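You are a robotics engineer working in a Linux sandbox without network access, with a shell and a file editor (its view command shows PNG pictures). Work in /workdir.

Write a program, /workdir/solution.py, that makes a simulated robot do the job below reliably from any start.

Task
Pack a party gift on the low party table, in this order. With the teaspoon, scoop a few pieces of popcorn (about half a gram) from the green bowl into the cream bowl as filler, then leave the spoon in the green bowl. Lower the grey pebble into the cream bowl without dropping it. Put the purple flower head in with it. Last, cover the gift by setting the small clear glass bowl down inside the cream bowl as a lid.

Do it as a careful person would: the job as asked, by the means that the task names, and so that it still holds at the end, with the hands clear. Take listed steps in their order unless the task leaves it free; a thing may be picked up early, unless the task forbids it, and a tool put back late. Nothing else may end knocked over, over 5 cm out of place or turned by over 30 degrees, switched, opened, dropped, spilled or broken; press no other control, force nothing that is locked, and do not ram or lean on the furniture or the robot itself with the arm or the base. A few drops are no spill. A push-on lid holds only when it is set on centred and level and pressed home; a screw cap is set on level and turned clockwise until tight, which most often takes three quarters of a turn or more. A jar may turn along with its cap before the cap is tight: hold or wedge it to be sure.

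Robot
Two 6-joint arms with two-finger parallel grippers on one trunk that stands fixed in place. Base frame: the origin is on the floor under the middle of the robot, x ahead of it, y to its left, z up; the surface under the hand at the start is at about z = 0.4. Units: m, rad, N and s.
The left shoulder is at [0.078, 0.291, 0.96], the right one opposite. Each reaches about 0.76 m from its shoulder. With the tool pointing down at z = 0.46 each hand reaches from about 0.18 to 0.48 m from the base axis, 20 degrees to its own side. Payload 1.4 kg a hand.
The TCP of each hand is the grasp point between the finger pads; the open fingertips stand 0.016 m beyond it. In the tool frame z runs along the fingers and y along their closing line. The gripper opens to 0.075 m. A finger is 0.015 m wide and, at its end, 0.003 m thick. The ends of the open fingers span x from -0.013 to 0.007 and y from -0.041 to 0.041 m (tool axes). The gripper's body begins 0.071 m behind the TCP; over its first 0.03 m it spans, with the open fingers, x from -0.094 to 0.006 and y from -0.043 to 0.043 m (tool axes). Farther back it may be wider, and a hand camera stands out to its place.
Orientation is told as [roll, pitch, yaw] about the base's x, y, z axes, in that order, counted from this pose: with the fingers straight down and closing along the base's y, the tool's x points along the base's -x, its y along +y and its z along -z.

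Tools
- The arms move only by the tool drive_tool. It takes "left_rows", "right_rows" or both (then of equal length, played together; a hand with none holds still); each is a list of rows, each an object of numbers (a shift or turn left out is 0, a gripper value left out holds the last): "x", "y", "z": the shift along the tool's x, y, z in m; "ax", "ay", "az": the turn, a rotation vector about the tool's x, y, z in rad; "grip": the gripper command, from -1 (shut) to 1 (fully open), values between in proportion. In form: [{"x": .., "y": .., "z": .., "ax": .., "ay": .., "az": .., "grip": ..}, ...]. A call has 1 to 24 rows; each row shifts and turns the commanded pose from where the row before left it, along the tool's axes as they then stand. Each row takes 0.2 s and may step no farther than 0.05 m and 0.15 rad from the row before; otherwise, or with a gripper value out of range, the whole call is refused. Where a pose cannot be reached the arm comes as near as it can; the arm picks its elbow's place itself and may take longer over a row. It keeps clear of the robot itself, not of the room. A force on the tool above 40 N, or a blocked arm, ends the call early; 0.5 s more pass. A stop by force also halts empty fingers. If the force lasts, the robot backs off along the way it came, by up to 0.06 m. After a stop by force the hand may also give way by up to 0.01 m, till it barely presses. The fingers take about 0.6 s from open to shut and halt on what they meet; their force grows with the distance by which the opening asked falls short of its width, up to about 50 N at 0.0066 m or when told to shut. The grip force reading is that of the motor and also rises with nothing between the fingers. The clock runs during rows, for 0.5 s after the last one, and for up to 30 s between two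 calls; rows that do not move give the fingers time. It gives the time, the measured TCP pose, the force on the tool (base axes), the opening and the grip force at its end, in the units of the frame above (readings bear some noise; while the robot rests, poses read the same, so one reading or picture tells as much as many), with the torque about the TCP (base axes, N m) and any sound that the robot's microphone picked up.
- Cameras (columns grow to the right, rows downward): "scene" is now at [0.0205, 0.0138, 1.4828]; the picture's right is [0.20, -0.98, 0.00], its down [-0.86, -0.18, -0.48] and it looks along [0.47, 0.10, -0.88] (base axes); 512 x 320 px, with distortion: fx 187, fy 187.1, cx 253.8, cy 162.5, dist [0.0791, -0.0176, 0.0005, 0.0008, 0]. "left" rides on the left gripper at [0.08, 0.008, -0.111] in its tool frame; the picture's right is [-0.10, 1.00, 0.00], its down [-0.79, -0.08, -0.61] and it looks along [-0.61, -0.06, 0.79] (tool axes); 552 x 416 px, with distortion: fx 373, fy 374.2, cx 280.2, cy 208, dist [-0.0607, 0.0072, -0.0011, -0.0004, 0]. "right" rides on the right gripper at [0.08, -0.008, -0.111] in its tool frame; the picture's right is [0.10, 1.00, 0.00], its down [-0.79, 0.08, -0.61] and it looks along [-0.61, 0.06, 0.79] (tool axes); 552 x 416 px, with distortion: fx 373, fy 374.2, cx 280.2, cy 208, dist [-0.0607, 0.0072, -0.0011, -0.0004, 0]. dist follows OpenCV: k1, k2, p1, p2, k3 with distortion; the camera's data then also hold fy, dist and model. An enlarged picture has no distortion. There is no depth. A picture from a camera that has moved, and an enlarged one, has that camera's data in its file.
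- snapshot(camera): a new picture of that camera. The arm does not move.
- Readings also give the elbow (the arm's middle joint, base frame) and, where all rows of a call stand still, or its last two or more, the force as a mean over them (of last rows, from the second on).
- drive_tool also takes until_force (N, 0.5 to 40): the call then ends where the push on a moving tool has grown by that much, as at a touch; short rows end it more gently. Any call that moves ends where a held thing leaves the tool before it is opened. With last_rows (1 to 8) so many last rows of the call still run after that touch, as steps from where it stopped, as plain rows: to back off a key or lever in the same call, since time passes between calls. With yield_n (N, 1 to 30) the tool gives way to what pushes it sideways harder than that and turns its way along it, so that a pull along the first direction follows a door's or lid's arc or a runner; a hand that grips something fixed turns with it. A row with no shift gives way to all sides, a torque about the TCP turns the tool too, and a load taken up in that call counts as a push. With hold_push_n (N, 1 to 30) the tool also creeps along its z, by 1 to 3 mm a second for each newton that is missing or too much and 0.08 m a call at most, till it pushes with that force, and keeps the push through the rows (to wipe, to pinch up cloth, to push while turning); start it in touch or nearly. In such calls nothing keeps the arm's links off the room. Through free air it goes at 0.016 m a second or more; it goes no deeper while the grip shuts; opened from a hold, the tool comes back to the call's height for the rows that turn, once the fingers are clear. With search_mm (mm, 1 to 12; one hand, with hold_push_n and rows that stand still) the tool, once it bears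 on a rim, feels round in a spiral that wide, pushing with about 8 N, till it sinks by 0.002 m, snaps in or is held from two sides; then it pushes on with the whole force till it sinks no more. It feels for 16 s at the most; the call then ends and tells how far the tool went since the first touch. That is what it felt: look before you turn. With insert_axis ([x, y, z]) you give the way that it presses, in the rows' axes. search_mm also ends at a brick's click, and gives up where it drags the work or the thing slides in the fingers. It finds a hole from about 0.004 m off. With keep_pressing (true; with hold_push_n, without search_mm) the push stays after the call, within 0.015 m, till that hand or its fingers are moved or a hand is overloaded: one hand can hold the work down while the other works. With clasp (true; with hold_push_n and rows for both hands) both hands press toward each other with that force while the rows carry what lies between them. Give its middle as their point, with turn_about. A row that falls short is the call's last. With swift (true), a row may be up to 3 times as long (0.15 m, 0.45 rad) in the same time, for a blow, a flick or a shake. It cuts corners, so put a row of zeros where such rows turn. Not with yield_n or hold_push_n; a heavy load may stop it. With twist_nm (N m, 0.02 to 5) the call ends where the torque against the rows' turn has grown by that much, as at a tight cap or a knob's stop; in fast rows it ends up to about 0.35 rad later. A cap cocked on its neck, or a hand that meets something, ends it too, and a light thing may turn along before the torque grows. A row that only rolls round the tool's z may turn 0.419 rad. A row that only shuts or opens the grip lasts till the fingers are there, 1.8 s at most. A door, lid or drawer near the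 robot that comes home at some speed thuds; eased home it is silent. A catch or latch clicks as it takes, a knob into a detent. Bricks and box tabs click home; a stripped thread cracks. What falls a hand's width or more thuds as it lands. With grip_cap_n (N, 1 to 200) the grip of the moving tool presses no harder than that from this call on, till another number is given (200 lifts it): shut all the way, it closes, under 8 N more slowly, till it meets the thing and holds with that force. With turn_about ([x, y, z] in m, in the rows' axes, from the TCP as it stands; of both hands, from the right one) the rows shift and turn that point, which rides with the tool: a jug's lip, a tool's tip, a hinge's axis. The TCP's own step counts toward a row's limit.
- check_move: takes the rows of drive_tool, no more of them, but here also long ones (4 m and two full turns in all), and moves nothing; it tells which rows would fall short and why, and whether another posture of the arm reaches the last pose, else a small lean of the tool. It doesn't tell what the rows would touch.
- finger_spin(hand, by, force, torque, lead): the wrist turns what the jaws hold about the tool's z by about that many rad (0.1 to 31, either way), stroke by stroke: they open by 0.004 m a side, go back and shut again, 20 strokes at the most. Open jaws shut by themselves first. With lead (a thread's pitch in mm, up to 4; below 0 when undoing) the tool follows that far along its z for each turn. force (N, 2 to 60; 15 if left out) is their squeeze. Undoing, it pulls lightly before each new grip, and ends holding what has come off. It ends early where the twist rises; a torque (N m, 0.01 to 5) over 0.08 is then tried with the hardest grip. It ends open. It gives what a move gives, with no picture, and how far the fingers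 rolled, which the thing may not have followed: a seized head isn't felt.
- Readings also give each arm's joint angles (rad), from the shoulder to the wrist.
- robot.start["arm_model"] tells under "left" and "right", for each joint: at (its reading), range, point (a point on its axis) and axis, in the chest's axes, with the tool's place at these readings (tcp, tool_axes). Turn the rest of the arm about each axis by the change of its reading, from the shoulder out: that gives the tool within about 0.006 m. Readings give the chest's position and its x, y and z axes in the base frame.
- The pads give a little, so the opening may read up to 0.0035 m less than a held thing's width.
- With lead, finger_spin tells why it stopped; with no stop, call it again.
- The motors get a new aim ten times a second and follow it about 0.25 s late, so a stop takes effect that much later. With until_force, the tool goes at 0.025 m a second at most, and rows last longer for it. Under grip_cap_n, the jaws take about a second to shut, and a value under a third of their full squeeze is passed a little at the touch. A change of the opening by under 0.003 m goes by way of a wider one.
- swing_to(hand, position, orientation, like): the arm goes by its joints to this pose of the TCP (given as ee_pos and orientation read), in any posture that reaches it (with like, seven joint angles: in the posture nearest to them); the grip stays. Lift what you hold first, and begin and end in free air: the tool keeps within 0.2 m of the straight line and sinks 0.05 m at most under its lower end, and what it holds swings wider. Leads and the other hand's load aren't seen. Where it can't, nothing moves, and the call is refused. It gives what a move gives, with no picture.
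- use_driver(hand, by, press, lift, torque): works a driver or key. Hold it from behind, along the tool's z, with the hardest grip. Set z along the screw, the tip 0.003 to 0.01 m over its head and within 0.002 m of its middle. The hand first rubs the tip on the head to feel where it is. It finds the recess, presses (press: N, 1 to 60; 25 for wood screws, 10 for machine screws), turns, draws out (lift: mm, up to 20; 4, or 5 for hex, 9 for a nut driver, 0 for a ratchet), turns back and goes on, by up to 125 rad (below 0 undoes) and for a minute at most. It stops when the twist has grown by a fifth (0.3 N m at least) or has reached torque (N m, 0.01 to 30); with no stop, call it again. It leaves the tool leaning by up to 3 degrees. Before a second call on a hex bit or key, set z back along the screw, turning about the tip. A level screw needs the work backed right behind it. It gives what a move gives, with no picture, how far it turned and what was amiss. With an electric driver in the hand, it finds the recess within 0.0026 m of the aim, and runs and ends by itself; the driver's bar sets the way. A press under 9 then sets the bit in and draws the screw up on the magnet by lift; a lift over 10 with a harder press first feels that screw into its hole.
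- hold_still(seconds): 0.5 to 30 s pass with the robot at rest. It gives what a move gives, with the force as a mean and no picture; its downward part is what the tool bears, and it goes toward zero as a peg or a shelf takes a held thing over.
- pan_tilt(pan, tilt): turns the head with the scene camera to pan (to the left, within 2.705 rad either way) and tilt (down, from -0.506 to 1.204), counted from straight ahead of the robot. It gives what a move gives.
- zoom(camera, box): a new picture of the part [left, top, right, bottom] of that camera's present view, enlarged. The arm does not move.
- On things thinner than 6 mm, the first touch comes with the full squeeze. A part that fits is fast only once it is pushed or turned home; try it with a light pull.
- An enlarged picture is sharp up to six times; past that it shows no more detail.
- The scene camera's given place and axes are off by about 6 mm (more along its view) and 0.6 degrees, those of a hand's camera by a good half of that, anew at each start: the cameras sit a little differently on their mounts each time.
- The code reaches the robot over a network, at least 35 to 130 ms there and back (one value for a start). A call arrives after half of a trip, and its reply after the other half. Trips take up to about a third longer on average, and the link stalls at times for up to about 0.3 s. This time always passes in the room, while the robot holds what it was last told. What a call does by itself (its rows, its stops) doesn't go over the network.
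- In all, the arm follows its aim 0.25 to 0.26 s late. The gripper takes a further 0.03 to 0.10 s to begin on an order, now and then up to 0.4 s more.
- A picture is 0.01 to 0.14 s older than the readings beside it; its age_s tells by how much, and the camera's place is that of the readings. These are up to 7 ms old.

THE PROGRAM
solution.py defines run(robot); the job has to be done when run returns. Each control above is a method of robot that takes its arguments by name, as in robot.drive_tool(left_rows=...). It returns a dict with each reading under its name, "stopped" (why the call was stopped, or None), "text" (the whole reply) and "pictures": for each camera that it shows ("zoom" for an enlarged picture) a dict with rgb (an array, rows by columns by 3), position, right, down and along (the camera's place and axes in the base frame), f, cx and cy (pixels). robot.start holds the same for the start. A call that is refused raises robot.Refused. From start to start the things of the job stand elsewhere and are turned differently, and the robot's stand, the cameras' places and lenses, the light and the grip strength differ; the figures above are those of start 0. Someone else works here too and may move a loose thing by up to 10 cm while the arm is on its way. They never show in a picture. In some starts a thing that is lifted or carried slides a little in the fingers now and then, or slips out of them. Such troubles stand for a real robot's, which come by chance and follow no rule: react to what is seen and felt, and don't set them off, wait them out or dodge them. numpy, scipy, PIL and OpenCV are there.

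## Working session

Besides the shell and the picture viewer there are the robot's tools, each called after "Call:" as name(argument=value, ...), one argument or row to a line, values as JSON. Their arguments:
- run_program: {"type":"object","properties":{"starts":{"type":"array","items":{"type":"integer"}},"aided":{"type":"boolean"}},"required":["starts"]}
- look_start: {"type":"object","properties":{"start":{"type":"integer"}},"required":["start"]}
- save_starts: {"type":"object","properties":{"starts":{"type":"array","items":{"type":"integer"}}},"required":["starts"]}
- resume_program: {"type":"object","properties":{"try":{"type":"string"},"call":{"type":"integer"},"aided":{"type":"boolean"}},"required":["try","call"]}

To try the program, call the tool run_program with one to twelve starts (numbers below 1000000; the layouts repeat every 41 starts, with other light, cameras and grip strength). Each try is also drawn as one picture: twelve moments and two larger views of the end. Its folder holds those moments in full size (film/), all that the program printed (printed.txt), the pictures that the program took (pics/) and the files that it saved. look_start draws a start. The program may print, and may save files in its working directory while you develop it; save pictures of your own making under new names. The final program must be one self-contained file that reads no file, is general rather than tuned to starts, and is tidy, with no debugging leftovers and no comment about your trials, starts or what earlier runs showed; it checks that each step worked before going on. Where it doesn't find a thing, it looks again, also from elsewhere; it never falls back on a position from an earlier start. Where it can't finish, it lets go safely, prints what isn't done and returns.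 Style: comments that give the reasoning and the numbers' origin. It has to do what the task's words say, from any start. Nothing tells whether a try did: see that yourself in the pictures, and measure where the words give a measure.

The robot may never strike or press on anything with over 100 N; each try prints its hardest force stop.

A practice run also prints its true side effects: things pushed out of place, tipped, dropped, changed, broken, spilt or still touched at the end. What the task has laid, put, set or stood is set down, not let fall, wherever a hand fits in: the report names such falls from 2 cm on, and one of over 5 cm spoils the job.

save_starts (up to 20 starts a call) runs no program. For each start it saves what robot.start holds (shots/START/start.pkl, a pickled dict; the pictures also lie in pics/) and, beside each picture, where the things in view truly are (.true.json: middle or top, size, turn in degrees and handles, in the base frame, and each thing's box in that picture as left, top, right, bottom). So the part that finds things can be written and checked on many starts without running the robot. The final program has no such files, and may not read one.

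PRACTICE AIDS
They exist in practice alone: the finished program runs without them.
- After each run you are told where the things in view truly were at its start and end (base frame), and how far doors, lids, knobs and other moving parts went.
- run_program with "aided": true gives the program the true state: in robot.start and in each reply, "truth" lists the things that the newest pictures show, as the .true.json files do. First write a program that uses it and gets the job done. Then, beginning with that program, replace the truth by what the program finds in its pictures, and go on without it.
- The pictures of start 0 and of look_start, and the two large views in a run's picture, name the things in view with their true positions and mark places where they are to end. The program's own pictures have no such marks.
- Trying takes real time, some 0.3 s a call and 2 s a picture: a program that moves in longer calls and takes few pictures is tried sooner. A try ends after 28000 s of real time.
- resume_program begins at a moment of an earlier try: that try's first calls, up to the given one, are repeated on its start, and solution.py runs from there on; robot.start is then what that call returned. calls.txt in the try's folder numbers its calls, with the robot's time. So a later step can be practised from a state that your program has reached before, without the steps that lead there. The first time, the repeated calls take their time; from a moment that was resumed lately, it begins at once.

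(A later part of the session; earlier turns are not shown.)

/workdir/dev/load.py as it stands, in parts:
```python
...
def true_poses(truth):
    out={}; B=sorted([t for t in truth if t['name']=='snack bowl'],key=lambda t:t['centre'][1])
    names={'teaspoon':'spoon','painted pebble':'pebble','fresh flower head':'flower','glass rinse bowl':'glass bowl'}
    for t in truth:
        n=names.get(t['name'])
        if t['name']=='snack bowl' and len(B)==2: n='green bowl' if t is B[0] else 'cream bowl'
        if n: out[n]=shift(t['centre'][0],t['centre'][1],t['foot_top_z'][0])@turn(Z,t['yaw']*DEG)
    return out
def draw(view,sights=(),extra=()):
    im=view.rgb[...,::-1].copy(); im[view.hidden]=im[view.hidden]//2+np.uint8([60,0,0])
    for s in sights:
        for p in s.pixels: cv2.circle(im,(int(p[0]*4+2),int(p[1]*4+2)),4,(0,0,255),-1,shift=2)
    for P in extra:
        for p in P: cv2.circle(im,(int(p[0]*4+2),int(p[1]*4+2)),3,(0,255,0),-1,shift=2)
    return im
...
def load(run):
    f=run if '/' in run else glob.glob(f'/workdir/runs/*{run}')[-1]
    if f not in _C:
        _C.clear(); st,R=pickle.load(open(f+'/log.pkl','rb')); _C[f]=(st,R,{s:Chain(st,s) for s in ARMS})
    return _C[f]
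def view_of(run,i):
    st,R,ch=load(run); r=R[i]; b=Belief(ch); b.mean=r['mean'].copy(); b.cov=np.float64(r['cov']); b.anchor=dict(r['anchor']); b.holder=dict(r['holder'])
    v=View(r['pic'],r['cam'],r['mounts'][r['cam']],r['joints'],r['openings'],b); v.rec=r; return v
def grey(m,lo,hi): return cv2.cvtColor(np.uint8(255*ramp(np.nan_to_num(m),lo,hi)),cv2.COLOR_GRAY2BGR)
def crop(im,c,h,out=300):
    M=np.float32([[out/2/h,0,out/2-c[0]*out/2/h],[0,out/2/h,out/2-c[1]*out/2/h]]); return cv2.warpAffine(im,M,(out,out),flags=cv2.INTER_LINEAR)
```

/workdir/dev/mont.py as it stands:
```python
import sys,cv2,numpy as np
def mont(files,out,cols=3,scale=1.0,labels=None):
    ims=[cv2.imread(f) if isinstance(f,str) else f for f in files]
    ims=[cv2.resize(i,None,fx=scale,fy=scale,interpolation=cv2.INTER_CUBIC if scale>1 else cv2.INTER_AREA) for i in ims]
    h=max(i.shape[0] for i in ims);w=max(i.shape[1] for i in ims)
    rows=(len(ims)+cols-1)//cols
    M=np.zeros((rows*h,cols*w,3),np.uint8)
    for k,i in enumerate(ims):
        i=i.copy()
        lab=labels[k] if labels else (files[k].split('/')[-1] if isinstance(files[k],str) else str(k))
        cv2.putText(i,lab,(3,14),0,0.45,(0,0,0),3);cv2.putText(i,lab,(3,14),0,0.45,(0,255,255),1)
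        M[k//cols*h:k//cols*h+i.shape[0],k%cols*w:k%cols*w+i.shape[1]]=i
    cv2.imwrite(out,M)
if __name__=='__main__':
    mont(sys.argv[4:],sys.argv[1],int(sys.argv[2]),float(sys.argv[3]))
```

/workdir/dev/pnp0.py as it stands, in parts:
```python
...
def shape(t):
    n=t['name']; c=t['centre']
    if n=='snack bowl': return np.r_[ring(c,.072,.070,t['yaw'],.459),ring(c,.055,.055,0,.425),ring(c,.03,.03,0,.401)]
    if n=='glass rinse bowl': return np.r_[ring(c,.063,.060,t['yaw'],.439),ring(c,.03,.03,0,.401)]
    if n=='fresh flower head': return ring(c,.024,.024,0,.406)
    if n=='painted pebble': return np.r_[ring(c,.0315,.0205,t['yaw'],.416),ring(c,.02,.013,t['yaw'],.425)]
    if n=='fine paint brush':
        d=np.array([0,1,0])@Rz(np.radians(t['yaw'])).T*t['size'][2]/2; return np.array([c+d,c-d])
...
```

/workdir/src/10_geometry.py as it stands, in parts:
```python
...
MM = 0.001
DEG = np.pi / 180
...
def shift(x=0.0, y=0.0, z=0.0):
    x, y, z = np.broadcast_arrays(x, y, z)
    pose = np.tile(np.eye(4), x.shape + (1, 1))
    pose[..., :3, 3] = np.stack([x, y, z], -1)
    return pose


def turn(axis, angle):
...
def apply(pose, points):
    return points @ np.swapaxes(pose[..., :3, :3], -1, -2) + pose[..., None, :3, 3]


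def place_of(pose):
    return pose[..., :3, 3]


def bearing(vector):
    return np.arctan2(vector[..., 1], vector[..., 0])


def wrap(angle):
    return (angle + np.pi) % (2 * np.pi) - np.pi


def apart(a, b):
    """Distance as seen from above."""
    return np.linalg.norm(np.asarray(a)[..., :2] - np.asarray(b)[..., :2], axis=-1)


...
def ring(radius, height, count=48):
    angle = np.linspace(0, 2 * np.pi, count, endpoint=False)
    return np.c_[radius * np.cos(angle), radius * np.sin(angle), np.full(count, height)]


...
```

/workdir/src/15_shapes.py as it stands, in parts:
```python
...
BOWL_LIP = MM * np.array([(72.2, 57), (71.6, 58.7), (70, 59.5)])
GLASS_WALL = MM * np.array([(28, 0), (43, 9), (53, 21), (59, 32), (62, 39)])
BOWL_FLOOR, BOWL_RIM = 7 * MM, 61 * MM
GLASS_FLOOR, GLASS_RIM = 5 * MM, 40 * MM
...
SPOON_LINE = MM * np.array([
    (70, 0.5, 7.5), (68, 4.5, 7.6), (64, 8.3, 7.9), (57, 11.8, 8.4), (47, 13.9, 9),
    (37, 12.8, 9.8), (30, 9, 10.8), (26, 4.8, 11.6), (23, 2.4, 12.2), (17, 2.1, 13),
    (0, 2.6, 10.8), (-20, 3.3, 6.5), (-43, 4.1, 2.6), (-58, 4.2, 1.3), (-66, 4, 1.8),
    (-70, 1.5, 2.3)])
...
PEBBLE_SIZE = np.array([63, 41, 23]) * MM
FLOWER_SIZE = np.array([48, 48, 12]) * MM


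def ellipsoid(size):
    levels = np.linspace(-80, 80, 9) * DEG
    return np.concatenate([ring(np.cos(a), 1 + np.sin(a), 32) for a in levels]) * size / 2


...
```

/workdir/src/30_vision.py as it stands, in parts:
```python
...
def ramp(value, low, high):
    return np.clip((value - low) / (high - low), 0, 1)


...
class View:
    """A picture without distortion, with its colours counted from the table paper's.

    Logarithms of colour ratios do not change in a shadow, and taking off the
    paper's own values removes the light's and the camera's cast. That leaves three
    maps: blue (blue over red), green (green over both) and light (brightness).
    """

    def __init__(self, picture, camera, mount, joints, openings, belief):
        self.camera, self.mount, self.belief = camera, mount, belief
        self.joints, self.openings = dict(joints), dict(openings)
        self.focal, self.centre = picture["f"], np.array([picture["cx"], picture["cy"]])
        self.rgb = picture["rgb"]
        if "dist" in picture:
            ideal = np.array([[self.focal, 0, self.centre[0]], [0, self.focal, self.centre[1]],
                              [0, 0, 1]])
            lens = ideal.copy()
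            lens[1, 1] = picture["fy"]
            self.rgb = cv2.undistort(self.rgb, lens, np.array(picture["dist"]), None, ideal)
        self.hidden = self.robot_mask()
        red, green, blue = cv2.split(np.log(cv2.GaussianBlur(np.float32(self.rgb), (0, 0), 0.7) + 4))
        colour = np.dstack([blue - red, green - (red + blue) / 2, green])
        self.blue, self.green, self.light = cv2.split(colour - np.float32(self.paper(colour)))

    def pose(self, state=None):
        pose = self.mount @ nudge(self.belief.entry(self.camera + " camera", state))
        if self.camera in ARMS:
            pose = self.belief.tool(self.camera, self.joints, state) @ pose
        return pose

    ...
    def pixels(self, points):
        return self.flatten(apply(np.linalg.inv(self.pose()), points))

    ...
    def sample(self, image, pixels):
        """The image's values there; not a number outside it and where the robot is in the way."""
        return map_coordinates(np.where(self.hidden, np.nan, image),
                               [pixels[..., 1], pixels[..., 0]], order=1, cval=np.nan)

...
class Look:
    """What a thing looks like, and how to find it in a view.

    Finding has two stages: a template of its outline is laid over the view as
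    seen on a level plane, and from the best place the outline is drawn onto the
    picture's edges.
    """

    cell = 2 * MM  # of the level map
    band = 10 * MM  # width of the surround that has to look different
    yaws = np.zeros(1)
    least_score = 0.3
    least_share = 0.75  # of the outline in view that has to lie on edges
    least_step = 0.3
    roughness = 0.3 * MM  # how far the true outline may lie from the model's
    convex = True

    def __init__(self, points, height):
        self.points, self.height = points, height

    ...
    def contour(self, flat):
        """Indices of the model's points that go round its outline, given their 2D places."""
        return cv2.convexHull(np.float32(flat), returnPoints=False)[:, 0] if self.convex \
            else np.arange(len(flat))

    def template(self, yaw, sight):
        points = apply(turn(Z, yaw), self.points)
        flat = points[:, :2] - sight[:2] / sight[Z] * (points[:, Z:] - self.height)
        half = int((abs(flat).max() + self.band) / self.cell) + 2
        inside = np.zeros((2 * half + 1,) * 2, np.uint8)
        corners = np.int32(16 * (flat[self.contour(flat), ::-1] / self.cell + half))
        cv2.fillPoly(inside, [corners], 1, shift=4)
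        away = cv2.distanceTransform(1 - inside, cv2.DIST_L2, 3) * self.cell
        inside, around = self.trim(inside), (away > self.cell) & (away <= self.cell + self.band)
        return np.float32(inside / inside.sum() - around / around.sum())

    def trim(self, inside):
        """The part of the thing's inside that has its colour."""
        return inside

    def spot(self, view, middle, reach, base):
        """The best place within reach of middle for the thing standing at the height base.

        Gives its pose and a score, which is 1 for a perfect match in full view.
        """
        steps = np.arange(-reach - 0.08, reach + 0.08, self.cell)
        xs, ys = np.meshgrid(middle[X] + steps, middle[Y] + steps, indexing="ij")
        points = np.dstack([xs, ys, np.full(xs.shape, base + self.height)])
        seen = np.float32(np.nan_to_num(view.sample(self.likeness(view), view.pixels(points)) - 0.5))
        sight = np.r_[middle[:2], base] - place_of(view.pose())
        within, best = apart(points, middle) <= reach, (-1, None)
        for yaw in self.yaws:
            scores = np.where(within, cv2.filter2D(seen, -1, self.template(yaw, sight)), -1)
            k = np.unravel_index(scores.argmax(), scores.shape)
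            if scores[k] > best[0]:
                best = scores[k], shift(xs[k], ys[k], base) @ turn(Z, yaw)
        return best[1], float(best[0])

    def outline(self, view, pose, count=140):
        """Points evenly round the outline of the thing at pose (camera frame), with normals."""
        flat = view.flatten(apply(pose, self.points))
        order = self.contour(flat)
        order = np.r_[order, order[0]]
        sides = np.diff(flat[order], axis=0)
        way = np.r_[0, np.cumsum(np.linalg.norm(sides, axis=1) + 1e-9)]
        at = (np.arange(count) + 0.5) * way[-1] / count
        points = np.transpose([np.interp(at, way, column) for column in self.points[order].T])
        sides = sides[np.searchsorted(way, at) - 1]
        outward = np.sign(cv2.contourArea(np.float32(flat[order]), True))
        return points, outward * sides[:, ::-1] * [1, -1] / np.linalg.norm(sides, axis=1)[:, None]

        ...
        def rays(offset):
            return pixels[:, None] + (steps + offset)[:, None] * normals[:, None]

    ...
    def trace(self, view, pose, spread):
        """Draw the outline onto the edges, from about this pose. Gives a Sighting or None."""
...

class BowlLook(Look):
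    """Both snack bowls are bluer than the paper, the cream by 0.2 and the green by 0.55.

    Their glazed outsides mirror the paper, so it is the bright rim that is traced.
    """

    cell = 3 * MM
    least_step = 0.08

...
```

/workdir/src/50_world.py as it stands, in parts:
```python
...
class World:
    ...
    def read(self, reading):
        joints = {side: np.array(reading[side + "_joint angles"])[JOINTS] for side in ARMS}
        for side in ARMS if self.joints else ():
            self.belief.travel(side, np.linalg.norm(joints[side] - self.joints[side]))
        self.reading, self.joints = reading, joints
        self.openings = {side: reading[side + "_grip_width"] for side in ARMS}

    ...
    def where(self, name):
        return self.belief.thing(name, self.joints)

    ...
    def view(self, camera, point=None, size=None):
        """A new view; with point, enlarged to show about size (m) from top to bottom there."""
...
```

```bash
cd /workdir && python3 - <<'E'
s=open('src/30_vision.py').read()
s=s.replace("""    def __init__(self, picture, camera, mount, joints, openings, belief):
""","""    def __init__(self, picture, camera, mount, joints, openings, belief, papers):
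""")
s=s.replace("""        self.blue, self.green, self.light = cv2.split(colour - np.float32(self.paper(colour)))
""","""        papers.append(self.paper(colour))
        usual = np.median(papers, axis=0)  # stands in where a close view shows no paper
        paper = papers[-1] if abs(papers[-1] - usual)[0] < 0.12 else usual
        self.blue, self.green, self.light = cv2.split(colour - np.float32(paper))
        ripple = self.light - cv2.GaussianBlur(self.light, (0, 0), 1.5)
        self.texture = np.sqrt(cv2.GaussianBlur(ripple**2, (0, 0), 1))
""")
s=s.replace("""    paper's own values removes the light's and the camera's cast. That leaves three
    maps: blue (blue over red), green (green over both) and light (brightness).
""","""    paper's own values removes the light's and the camera's cast. That leaves the
    maps blue (blue over red), green (green over both), light (brightness) and
    texture (how much the brightness varies from pixel to pixel).
""")
old=s[s.index("    def template(self, yaw, sight):"):s.index("    def outline(self, view, pose")]
new='''    def template(self, yaw, sight):
        """Weights for the level map: positive on the thing, negative around it."""
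        points = apply(turn(Z, yaw), self.points)
        flat = points[:, :2] - sight[:2] / sight[Z] * (points[:, Z:] - self.height)
        half = int((abs(flat).max() + self.band) / self.cell) + 2
        inside = np.zeros((2 * half + 1,) * 2, np.uint8)
        corners = np.int32(16 * (flat[self.contour(flat), ::-1] / self.cell + half))
        cv2.fillPoly(inside, [corners], 1, shift=4)
        away = cv2.distanceTransform(1 - inside, cv2.DIST_L2, 3) * self.cell
        inside = inside * (cv2.distanceTransform(inside, cv2.DIST_L2, 3) * self.cell < self.border)
        around = (away > self.cell) & (away <= self.cell + self.band)
        return np.float32(inside / inside.sum() - around / around.sum())

    def scores(self, view, pixels, sight):
        """For each of the yaws, how well the thing fits at each place of the level map."""
        seen = np.float32(np.nan_to_num(view.sample(self.likeness(view), pixels) - 0.5))
        for yaw in self.yaws:
            yield cv2.filter2D(seen, -1, self.template(yaw, sight))

    def spot(self, view, middle, reach):
        """The best place within reach of middle for the thing to stand at, on middle's level.

        Gives its pose and a score, which is 1 for a perfect match in full view.
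        """
        steps = np.arange(-reach - 0.08, reach + 0.08, self.cell)
        xs, ys = np.meshgrid(middle[X] + steps, middle[Y] + steps, indexing="ij")
        points = np.dstack([xs, ys, np.full(xs.shape, middle[Z] + self.height)])
        sight = middle - place_of(view.pose())
        within, best = apart(points, middle) <= reach, (-1, None)
        for yaw, scores in zip(self.yaws, self.scores(view, view.pixels(points), sight)):
            scores = np.where(within, scores, -1)
            k = np.unravel_index(scores.argmax(), scores.shape)
            if scores[k] > best[0]:
                best = scores[k], shift(xs[k], ys[k], middle[Z]) @ turn(Z, yaw)
        return best[1], float(best[0])

'''
s=s.replace(old,new)
s=s.replace("""    yaws = np.zeros(1)
""","""    border = 1.0  # how far in from the outline the thing has its look
    yaws = np.zeros(1)
""")
i=s.index("class BowlLook")
open('src/30_vision.py','w').write(s[:i].rstrip()+"\n\n\n")
E
cat > src/35_looks.py <<'E'
class BowlLook(Look):
    """Both snack bowls are bluer than the paper, the cream by 0.2 and the green by 0.55.

    Their glazed outsides mirror the paper, so it is the bright rim that is traced.
    """

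    cell = 3 * MM
    border = 25 * MM  # the middle may be filled
    least_step = 0.08

    def __init__(self, green):
        super().__init__(np.concatenate([ring(r, z, 90) for r, z in BOWL_LIP]), BOWL_RIM)
        self.is_green = green

    def likeness(self, view):
        if self.is_green:
            return ramp(view.blue, 0.2, 0.35) * ramp(view.green, 0.04, 0.09)
        return (ramp(view.blue, 0.05, 0.12) * ramp(view.blue, 0.45, 0.35)
                * ramp(abs(view.green), 0.08, 0.05) * ramp(view.light, -0.3, -0.1))

    def contrast(self, view):
        return view.blue + np.maximum(view.light, -0.6) / 2

    def clean(self, view, rays):
        inside = rays(-2.5)
        return (view.sample(view.blue, inside) > 0.07) & (view.sample(view.light, inside) > -0.3)


class GlassLook(Look):
    """Of the clear bowl only the scalloped rim shows well, as a ring of dark dashes."""

    border = 6 * MM
    band = 6 * MM
    least_share = 0.55
    least_step = 0.1
    roughness = 0.7 * MM

    def __init__(self):
        super().__init__(ring(GLASS_WALL[-1, 0], GLASS_WALL[-1, 1], 90), GLASS_RIM)

    def likeness(self, view):
        return ramp(view.texture, 0.015, 0.05)

    def contrast(self, view):
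        return -np.maximum(view.light, -0.5)


class PebbleLook(Look):
    """Grey, which is bluer than the paper, with a painted daisy that is greener than all else."""

    band = 5 * MM
    yaws = np.arange(0, 360, 10) * DEG
    least_share = 0.5
    least_step = 0.05
    roughness = 1 * MM

    def __init__(self):
        super().__init__(ellipsoid(PEBBLE_SIZE), PEBBLE_SIZE[Z] / 2)

    def likeness(self, view):
        return np.maximum(ramp(self.contrast(view), 0, 0.2), ramp(view.green, 0.05, 0.1))

    def contrast(self, view):
        return np.minimum(view.blue, 0.3) + np.clip(view.light, -0.6, 0.2) / 2

    def scores(self, view, pixels, sight):
        """The daisy tells the pebble from the glass and the shadows around it."""
        paint = np.float32(np.nan_to_num(view.sample(ramp(view.green, 0.05, 0.12), pixels)))
        disc = Look(ring(DAISY_RADIUS, 0), 0).template(0, sight)
        daisies = np.minimum(cv2.filter2D(paint, -1, disc) / 0.4, 1)  # the dots fill 40 % of it
        for yaw, body in zip(self.yaws, super().scores(view, pixels, sight)):
            offset = apply(turn(Z, yaw), DAISY[None])[0]
            offset = offset[:2] - sight[:2] / sight[Z] * (offset[Z] - self.height)
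            yield (body + np.roll(daisies, -np.int32(np.round(offset / self.cell)), (0, 1))) / 2


class FlowerLook(Look):
    """Purple: far bluer than the paper and short of green."""

    band = 8 * MM
    roughness = 0.8 * MM

    def __init__(self):
        super().__init__(ring(PETAL_TIPS[0], PETAL_TIPS[1]), PETAL_TIPS[1])

    def likeness(self, view):
        return ramp(view.blue, 0.25, 0.5) * ramp(view.green, -0.08, -0.2)

    def contrast(self, view):
        """The purple patches with the notches between their petals filled."""
        purple = cv2.morphologyEx(np.uint8(self.likeness(view) > 0.5), cv2.MORPH_OPEN, None)
        for patch in cv2.findContours(purple, cv2.RETR_EXTERNAL, cv2.CHAIN_APPROX_SIMPLE)[0]:
            cv2.fillConvexPoly(purple, cv2.convexHull(patch), 1)
        return np.float32(purple)


class SpoonLook(Look):
    """Polished steel mirrors the grey room: bluer than the paper by 0.3, and full of texture."""

    band = 6 * MM
    yaws = np.arange(0, 360, 4) * DEG
    least_share = 0.6
    least_step = 0.08
    roughness = 0.5 * MM
    convex = False

    def __init__(self):
        super().__init__(np.r_[SPOON_LINE, SPOON_LINE[::-1] * [1, -1, 1]], 7 * MM)

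    def likeness(self, view):
        steel = ramp(view.blue, 0.08, 0.2) * ramp(view.blue, 0.65, 0.5)
        return steel * ramp(abs(view.green), 0.12, 0.08)

    def contrast(self, view):
        return np.minimum(view.blue, 0.35)


LOOKS = {"green bowl": BowlLook(green=True), "cream bowl": BowlLook(green=False),
         "glass bowl": GlassLook(), "pebble": PebbleLook(), "flower": FlowerLook(),
         "spoon": SpoonLook()}


E
python3 - <<'E'
s=open('/workdir/src/15_shapes.py').read()
s=s.replace("FLOWER_SIZE = np.array([48, 48, 12]) * MM\n","DAISY, DAISY_RADIUS = np.array([9, 0, 21]) * MM, 13 * MM  # painted on the pebble\nFLOWER_SIZE = np.array([48, 48, 12]) * MM\nPETAL_TIPS = np.array([23, 7]) * MM  # their mean radius and height\n")
open('/workdir/src/15_shapes.py','w').write(s)
s=open('/workdir/dev/load.py').read()
s=s.replace("r['joints'],r['openings'],b); v.rec","r['joints'],r['openings'],b,list(r.get('papers',_P.setdefault((run,r['cam']),[]))) if 'papers' in r else _P.setdefault((run,r['cam']),[])); v.rec").replace("_C={}","_C={};_P={}")
open('/workdir/dev/load.py','w').write(s)
E
cat > dev/evl.py <<'E'
exec(open('/workdir/dev/load.py').read())
CAMERA_DOUBT = np.array([20 * MM] * 3 + [4 * DEG] * 3)
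name=sys.argv[1]; runs=sys.argv[2].split(','); tags=sys.argv[3].split(','); look=LOOKS[name]; ims=[]; lab=[]
for run in runs:
    st,R,ch=load(run); o=run[4:]+': '
    for i,r in enumerate(R):
        if i==0: continue
        v=view_of(run,i)
        if r['tag'] not in tags or name not in true_poses(r['truth']): continue
        T=true_poses(r['truth'])[name]; c=v.pixels(place_of(T)[None])[0]
        if not (20<c[0]<v.rgb.shape[1]-20 and 20<c[1]<v.rgb.shape[0]-20): continue
        t=time.time(); pose,score=look.spot(v,place_of(T)+[.03,-.04,0],.13); s=look.trace(v,pose,CAMERA_DOUBT)
        d=(place_of(pose)-place_of(T))*1e3; o+=f"[{i}{r['cam'][0]} {score:.2f} d{np.hypot(d[0],d[1]):.0f} y{wrap(bearing(pose[:3,0])-bearing(T[:3,0]))/DEG if name in('spoon','pebble') else 0:.0f} "+(f"{s.shown:.1f}/{s.share:.2f}] " if s else "None] ")
        h=float(sys.argv[4])*v.focal/np.linalg.norm(place_of(T)-place_of(v.pose()))
        ims.append(crop(draw(v,[s] if s else []),v.pixels(place_of(T)[None]+[0,0,look.height])[0],h,200)); lab.append(f"{run[9:]}:{i} {score:.2f} {s.share if s else 0:.2f}")
    print(o)
mont(ims[:42],'/tmp/m.png',7,1,lab)
E
python3 dev/evl.py spoon 008_start1,008_start3,008_start8,008_start11,008_start13,008_start15,008_start22,008_start29 survey,spoon 0.085
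```

```text
start1: [1s 0.45 d21 y2 0.8/0.87] [2s 0.66 d23 y2 1.0/0.81] [11r 0.78 d10 y2 1.0/0.71] [12r 0.66 d13 y-2 1.0/0.84] [13r 0.42 d21 y-2 1.0/0.51] 
start3: [1s 0.53 d13 y1 1.0/0.79] [2s 0.61 d13 y1 1.0/0.92] [11r 0.56 d12 y1 1.0/0.78] [12r 0.65 d12 y-3 1.0/0.87] [13r 0.52 d138 y-179 0.9/0.80] 
start8: [1s 0.78 d9 y1 1.0/0.95] [2s 0.80 d9 y1 1.0/0.94] [11r 0.70 d6 y1 1.0/0.87] [12r 0.76 d4 y1 1.0/0.86] [13r 0.57 d8 y5 0.8/0.85] 
start11: [1s 0.59 d16 y2 1.0/0.89] [2s 0.65 d18 y2 1.0/0.82] [3s 0.42 d18 y2 0.8/0.86] [11r 0.71 d2 y2 1.0/0.79] [12r 0.49 d3 y2 1.0/0.68] [13r 0.35 d94 y2 None] 
start13: [1s 0.65 d24 y3 1.0/0.83] [2s 0.68 d24 y3 1.0/0.83] [11r 0.70 d18 y-1 1.0/0.86] [12r 0.63 d80 y-105 1.0/0.51] [13r 0.43 d22 y3 0.9/0.87] 
start15: [1s 0.56 d142 y6 1.0/0.50] [2s 0.52 d140 y-174 1.0/0.54] [3s 0.39 d12 y-2 1.0/0.41] [11r 0.53 d141 y6 1.0/0.40] [12r 0.56 d132 y2 1.0/0.45] 
start22: [1s 0.60 d31 y-1 1.0/0.82] [2s 0.62 d31 y-1 1.0/0.81] [11r 0.67 d18 y-1 1.0/0.88] [12r 0.60 d19 y-1 0.8/0.99] [13r 0.46 d20 y-1 0.6/1.00] 
start29: [1s 0.77 d2 y0 1.0/0.94] [2s 0.78 d2 y0 1.0/0.89] [11r 0.72 d12 y0 1.0/0.76] [12r 0.73 d8 y0 1.0/0.84] [13r 0.43 d17 y5 0.6/0.86] 
```

View /tmp/m.png

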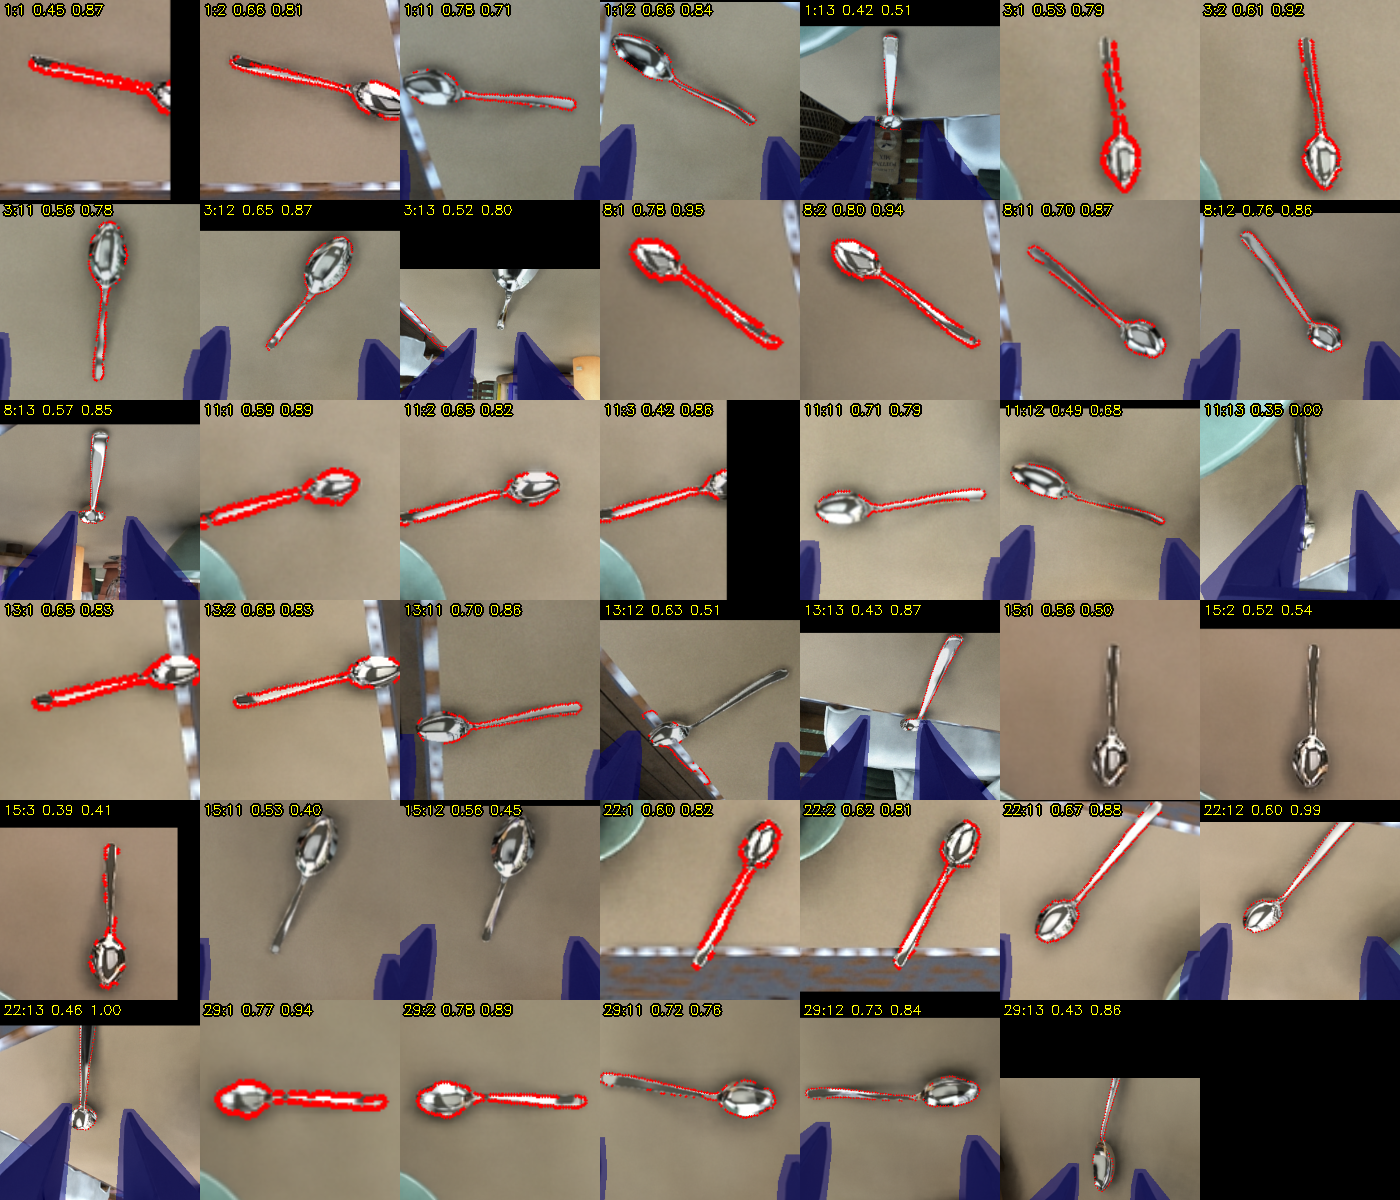

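```bash
cd /workdir && python3 - <<'E'
s=open('src/35_looks.py').read()
old=s[s.index("    def likeness(self, view):\n        steel"):s.index("LOOKS =")]
new='''    def likeness(self, view):
        """All that is not paper, so that the table's patterned edge has no free surround."""
        return np.maximum(ramp(self.contrast(view), 0.08, 0.2), ramp(view.light, -0.4, -0.6))

    def contrast(self, view):
        levels = np.uint8(255 * ramp(view.light, -1, 1))
        around = np.clip(cv2.medianBlur(levels, 51) / 127.5 - 1, -0.3, 0.3)  # the paper's shading
        return np.minimum(np.hypot(view.blue, (view.light - around) / 2), 0.35)


'''
s=s.replace(old,new).replace("bluer than the paper by 0.3, and full of texture.","bluer than the paper, and lighter or darker.")
open('src/35_looks.py','w').write(s)
E
python3 dev/evl.py spoon 008_start1,008_start3,008_start8,008_start11,008_start13,008_start15,008_start22,008_start29 survey,spoon 0.085
echo; python3 dev/evl.py flower 008_start1,008_start3,008_start8,008_start11,008_start13,008_start15,007_start7 survey,flower 0.05; cp /tmp/m.png /tmp/m1.png
echo; python3 dev/evl.py "glass bowl" 008_start1,008_start3,008_start8,008_start11,008_start13,008_start15,007_start7,007_start0 survey,pebble,glass 0.09; cp /tmp/m.png /tmp/m2.png
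echo; python3 dev/evl.py pebble 008_start1,008_start3,008_start8,008_start11,008_start13,008_start15,007_start7,007_start0 survey,pebble 0.06
```

```text
start1: [1s 0.58 d18 y2 0.8/0.77] [2s 0.69 d20 y2 1.0/0.79] [11r 0.70 d6 y2 1.0/0.79] [12r 0.73 d11 y2 1.0/0.89] [13r 0.50 d30 y-2 0.7/0.61] 
start3: [1s 0.64 d11 y-3 1.0/0.54] [2s 0.71 d13 y-3 1.0/0.67] [11r 0.72 d13 y1 1.0/0.62] [12r 0.74 d10 y1 1.0/0.87] [13r 0.48 d6 y-3 0.5/0.90] 
start8: [1s 0.68 d8 y1 1.0/0.80] [2s 0.72 d8 y1 1.0/0.80] [11r 0.75 d4 y1 1.0/0.64] [12r 0.76 d6 y1 1.0/0.66] [13r 0.59 d10 y1 1.0/0.83] 
start11: [1s 0.74 d20 y2 1.0/0.84] [2s 0.74 d20 y2 1.0/0.80] [3s 0.55 d26 y-2 0.8/0.73] [11r 0.76 d2 y2 1.0/0.78] [12r 0.66 d2 y2 1.0/0.76] [13r 0.45 d3 y2 0.7/0.88] 
start13: [1s 0.65 d16 y-1 1.0/0.73] [2s 0.67 d16 y-1 1.0/0.80] [11r 0.64 d16 y-1 1.0/0.81] [12r 0.58 d16 y-1 1.0/0.88] [13r 0.54 d32 y3 0.8/0.70] 
start15: [1s 0.72 d17 y-2 1.0/0.79] [2s 0.74 d15 y-2 1.0/0.83] [3s 0.77 d15 y-2 1.0/0.82] [11r 0.72 d4 y-2 1.0/0.71] [12r 0.73 d4 y-2 1.0/0.69] 
start22: [1s 0.65 d32 y-1 1.0/0.83] [2s 0.67 d29 y-1 1.0/0.81] [11r 0.71 d18 y-1 1.0/0.82] [12r 0.63 d21 y-1 0.8/0.77] [13r 0.52 d18 y-1 0.6/0.90] 
start29: [1s 0.73 d2 y0 1.0/0.87] [2s 0.78 d2 y0 1.0/0.84] [11r 0.81 d13 y0 1.0/0.84] [12r 0.79 d10 y0 1.0/0.92] [13r 0.48 d14 y1 0.6/0.94] 

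start1: [1s 0.84 d16 y0 1.0/1.00] [3s 0.85 d3 y0 1.0/1.00] [4s 0.85 d2 y0 1.0/1.00] [19l 0.85 d16 y0 1.0/1.00] [20l 0.82 d20 y0 1.0/1.00] 
start3: [1s 0.81 d14 y0 1.0/1.00] [4s 0.84 d7 y0 1.0/1.00] [19l 0.85 d22 y0 1.0/1.00] [20l 0.84 d22 y0 1.0/1.00] 
start8: [1s 0.82 d4 y0 1.0/1.00] [3s 0.84 d4 y0 1.0/1.00] [4s 0.84 d4 y0 1.0/1.00] [19l 0.83 d8 y0 1.0/1.00] [20l 0.81 d6 y0 1.0/1.00] 
start11: [1s 0.82 d16 y0 1.0/1.00] [4s 0.83 d17 y0 1.0/1.00] [19l 0.83 d28 y0 1.0/1.00] [20l 0.80 d29 y0 1.0/1.00] 
start13: [1s 0.81 d21 y0 1.0/1.00] [4s 0.81 d17 y0 1.0/1.00] [19l 0.82 d18 y0 1.0/1.00] [20l 0.80 d18 y0 1.0/1.00] 
start15: [1s 0.83 d11 y0 1.0/1.00] [4s 0.85 d6 y0 1.0/1.00] [18l 0.85 d6 y0 1.0/1.00] [19l 0.84 d11 y0 1.0/1.00] 
start7: [1s 0.85 d17 y0 1.0/1.00] [3s 0.85 d10 y0 1.0/1.00] [7l 0.81 d10 y0 1.0/1.00] [8l 0.53 d14 y0 0.7/1.00] [9l 0.72 d10 y0 1.0/1.00] [10l 0.70 d13 y0 0.9/1.00] [11l 0.60 d12 y0 0.8/1.00] [12l 0.68 d12 y0 0.9/1.00] [13l 0.74 d14 y0 1.0/1.00] [14l 0.61 d14 y0 0.8/1.00] [15l 0.77 d10 y0 1.0/1.00] [16l 0.75 d12 y0 1.0/1.00] 

start1: [1s 0.35 d16 y0 1.0/0.68] [3s 0.49 d3 y0 1.0/0.93] [4s 0.49 d2 y0 1.0/0.93] [21l 0.78 d7 y0 1.0/0.93] [22l 0.69 d12 y0 0.9/0.98] [23l 0.44 d14 y0 0.9/0.85] 
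start3: [1s 0.40 d8 y0 1.0/0.71] [3s 0.56 d4 y0 1.0/0.92] [4s 0.56 d4 y0 1.0/0.94] [21l 0.76 d14 y0 1.0/0.92] [22l 0.53 d14 y0 0.9/0.66] [23l 0.35 d15 y0 0.9/0.80] 
start8: [1s 0.38 d8 y0 1.0/0.90] [3s 0.58 d4 y0 1.0/0.92] [4s 0.53 d3 y0 1.0/0.91] [21l 0.77 d7 y0 1.0/0.95] [22l 0.66 d10 y0 0.9/0.92] [23l 0.44 d4 y0 0.8/0.86] 
start11: [1s 0.40 d20 y0 1.0/0.71] [3s 0.51 d18 y0 1.0/0.95] [4s 0.52 d16 y0 1.0/0.94] [21l 0.77 d18 y0 0.9/0.93] [22l 0.76 d19 y0 0.9/1.00] [23l 0.59 d19 y0 0.7/0.89] 
start13: [1s 0.39 d20 y0 1.0/0.74] [3s 0.69 d16 y0 0.8/0.92] [4s 0.70 d13 y0 1.0/0.94] [21l 0.72 d14 y0 0.9/0.96] [22l 0.58 d10 y0 0.9/0.95] [23l 0.46 d7 y0 0.8/0.86] 
start15: [1s 0.41 d3 y0 1.0/0.77] [3s 0.47 d9 y0 0.8/0.93] [4s 0.50 d4 y0 1.0/0.92] [20l 0.75 d2 y0 1.0/0.91] [21l 0.56 d3 y0 0.9/0.94] [22l 0.38 d4 y0 0.9/0.88] 
start7: [1s 0.33 d21 y0 1.0/0.67] [3s 0.51 d10 y0 1.0/0.89] [4l 0.43 d9 y0 0.5/0.99] [17l 0.88 d7 y0 1.0/0.94] [18l 0.50 d10 y0 0.7/0.97] [19l 0.34 d12 y0 0.8/0.87] [20l 0.26 d22 y0 0.8/0.61] [21l 0.30 d14 y0 0.5/0.76] [24l 0.82 d6 y0 1.0/0.92] [25l 0.54 d11 y0 0.7/0.95] [26l 0.51 d10 y0 0.7/0.93] [27l 0.16 d14 y0 0.7/0.48] [28l 0.19 d76 y0 0.4/0.51] [29l 0.15 d19 y0 0.8/0.45] [30s 0.30 d170 y0 0.4/0.80] [31s 0.27 d172 y0 None] [32l 0.28 d3 y0 1.0/0.99] [33s 0.33 d11 y0 1.0/0.96] 
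start0: [1s 0.39 d13 y0 1.0/0.66] [3s 0.55 d0 y0 1.0/0.90] [17l 0.75 d3 y0 1.0/0.91] [18l 0.49 d2 y0 0.7/0.91] [19l 0.55 d8 y0 0.9/0.80] [20l 0.35 d6 y0 0.8/0.83] [24l 0.71 d4 y0 1.0/0.89] [25l 0.57 d4 y0 0.8/0.91] [26l 0.37 d4 y0 0.7/0.76] [27l 0.16 d27 y0 0.7/0.24] [28l 0.17 d74 y0 0.4/0.41] [29l 0.15 d23 y0 0.8/0.47] [30s 0.35 d4 y0 0.6/0.65] [31s 0.33 d11 y0 0.6/0.73] [32l 0.32 d2 y0 1.0/0.76] [33s 0.26 d20 y0 1.0/0.26] 

start1: [1s 0.82 d11 y-170 1.0/1.00] [3s 0.77 d6 y-170 1.0/1.00] [4s 0.76 d6 y-160 1.0/0.75] [21l 0.71 d19 y-180 1.0/0.83] [22l 0.72 d23 y160 1.0/0.57] [23l 0.79 d22 y160 1.0/0.72] 
start3: [1s 0.69 d19 y-170 1.0/0.99] [3s 0.67 d13 y150 1.0/0.79] [4s 0.70 d12 y160 1.0/0.76] [21l 0.68 d17 y-170 1.0/0.61] [22l 0.67 d18 y-170 1.0/0.51] [23l 0.70 d26 y160 1.0/0.56] 
start8: [1s 0.75 d8 y150 1.0/0.75] [3s 0.71 d12 y150 1.0/0.82] [4s 0.72 d13 y150 1.0/0.81] [21l 0.74 d4 y-170 1.0/0.68] [22l 0.78 d4 y-160 1.0/0.84] [23l 0.72 d10 y150 1.0/0.67] 
start11: [1s 0.72 d20 y-170 1.0/1.00] [3s 0.73 d19 y-170 1.0/1.00] [4s 0.74 d20 y-170 1.0/1.00] [21l 0.74 d28 y-180 1.0/0.90] [22l 0.75 d31 y160 1.0/0.81] [23l 0.77 d17 y-20 1.0/0.78] 
start13: [1s 0.75 d17 y-170 1.0/0.78] [3s 0.70 d17 y-170 1.0/0.80] [4s 0.70 d10 y-170 1.0/0.83] [21l 0.73 d12 y-180 1.0/0.99] [22l 0.77 d10 y160 1.0/0.74] [23l 0.76 d12 y170 1.0/0.68] 
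start15: [1s 0.76 d16 y-170 1.0/1.00] [3s 0.76 d15 y-170 1.0/0.88] [4s 0.76 d13 y-170 1.0/1.00] [20l 0.76 d12 y-180 1.0/1.00] [21l 0.79 d10 y-160 1.0/0.87] [22l 0.81 d10 y160 1.0/0.76] 
start7: [1s 0.66 d15 y-170 1.0/1.00] [3s 0.71 d16 y-170 1.0/1.00] [4l 0.78 d17 y-160 1.0/1.00] [17l 0.69 d17 y-180 1.0/1.00] [18l 0.64 d18 y-150 1.0/0.44] [19l 0.64 d14 y-30 1.0/0.66] [20l 0.53 d32 y-150 0.8/0.53] [21l 0.51 d28 y-170 0.8/0.35] [22l 0.76 d83 y-9 0.7/0.94] [23l 0.55 d175 y152 None] 
start0: [1s 0.66 d10 y-170 1.0/1.00] [3s 0.70 d8 y-170 1.0/0.96] [17l 0.70 d10 y-160 1.0/0.51] [18l 0.68 d12 y-180 1.0/0.71] [19l 0.68 d16 y150 1.0/0.61] [20l 0.58 d8 y-80 0.7/0.51] [21l 0.54 d128 y-30 None] [22l 0.64 d114 y80 0.8/0.47] [23l 0.47 d15 y160 1.0/0.18] 
```

View /tmp/m.png

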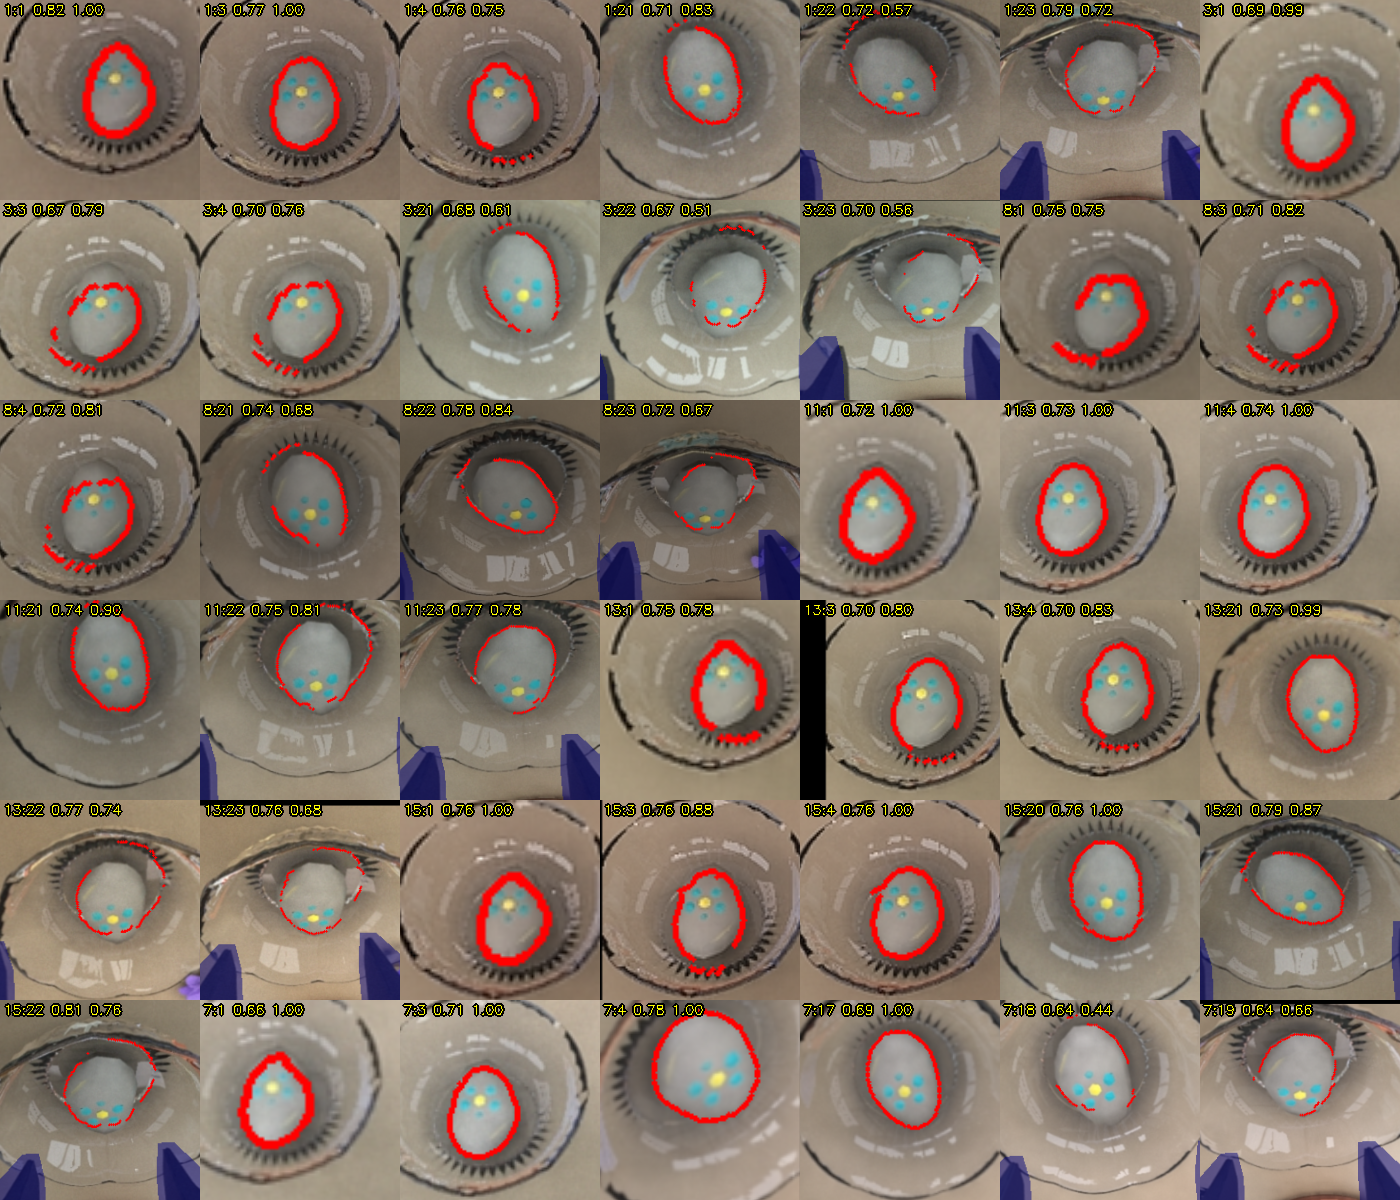

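```bash
cd /workdir && cat > /tmp/a.py <<'E'
exec(open('/workdir/dev/load.py').read())
CAMERA_DOUBT = np.array([20 * MM] * 3 + [4 * DEG] * 3)
look=LOOKS['spoon']; data=[]
for s in (1,3,8,11,13,15,22,29):
    run=f'008_start{s}'; st,R,ch=load(run)
    for i in (2,11,12,13):
        v=view_of(run,i)
        if R[i]['tag'] not in('survey','spoon'): continue
        T=true_poses(R[i]['truth'])['spoon']; data.append((v,look.spot(v,place_of(T),.05)[0]))
def mk(cap,k,win,sub):
    def c(view):
        levels = np.uint8(255 * ramp(view.light, -1, 1)); around = np.clip(cv2.medianBlur(levels, win) / 127.5 - 1, -0.4, 0.3)
        d=view.light-around
        if sub==0: return np.minimum(np.hypot(view.blue, d*k), cap)
        if sub==1: return np.minimum(view.blue+np.maximum(d,0)*k+np.maximum(-d-.3,0)*k, cap)
        if sub==2: return np.minimum(view.blue+view.texture*k*4, cap)
    return c
for p in ((.35,.5,51,0),(.25,.5,51,0),(.35,0,51,0),(.35,.5,51,1),(.25,.5,51,1),(.45,.5,51,1),(.35,.25,51,1),(.35,.5,51,2),(.3,.25,51,2)):
    look.contrast=mk(*p); S=[look.trace(v,P,CAMERA_DOUBT) for v,P in data]; sh=np.array([s.share if s else 0 for s in S]); print(p,sh.mean().round(3),np.sort(sh)[:5])
E
python3 /tmp/a.py
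```

```text
(0.35, 0.5, 51, 0) 0.796 [0.58 0.62 0.64 0.66 0.68]
(0.25, 0.5, 51, 0) 0.696 [0.49 0.49 0.53 0.57 0.59]
(0.35, 0, 51, 0) 0.78 [0.41 0.45 0.47 0.49 0.51]
(0.35, 0.5, 51, 1) 0.9 [0.71 0.74 0.78 0.79 0.8 ]
(0.25, 0.5, 51, 1) 0.88 [0.62 0.73 0.78 0.78 0.78]
(0.45, 0.5, 51, 1) 0.9 [0.73 0.73 0.76 0.79 0.81]
(0.35, 0.25, 51, 1) 0.857 [0.52 0.55 0.55 0.7  0.75]
(0.35, 0.5, 51, 2) 0.857 [0.52 0.54 0.56 0.66 0.68]
(0.3, 0.25, 51, 2) 0.885 [0.73 0.77 0.77 0.77 0.81]
```

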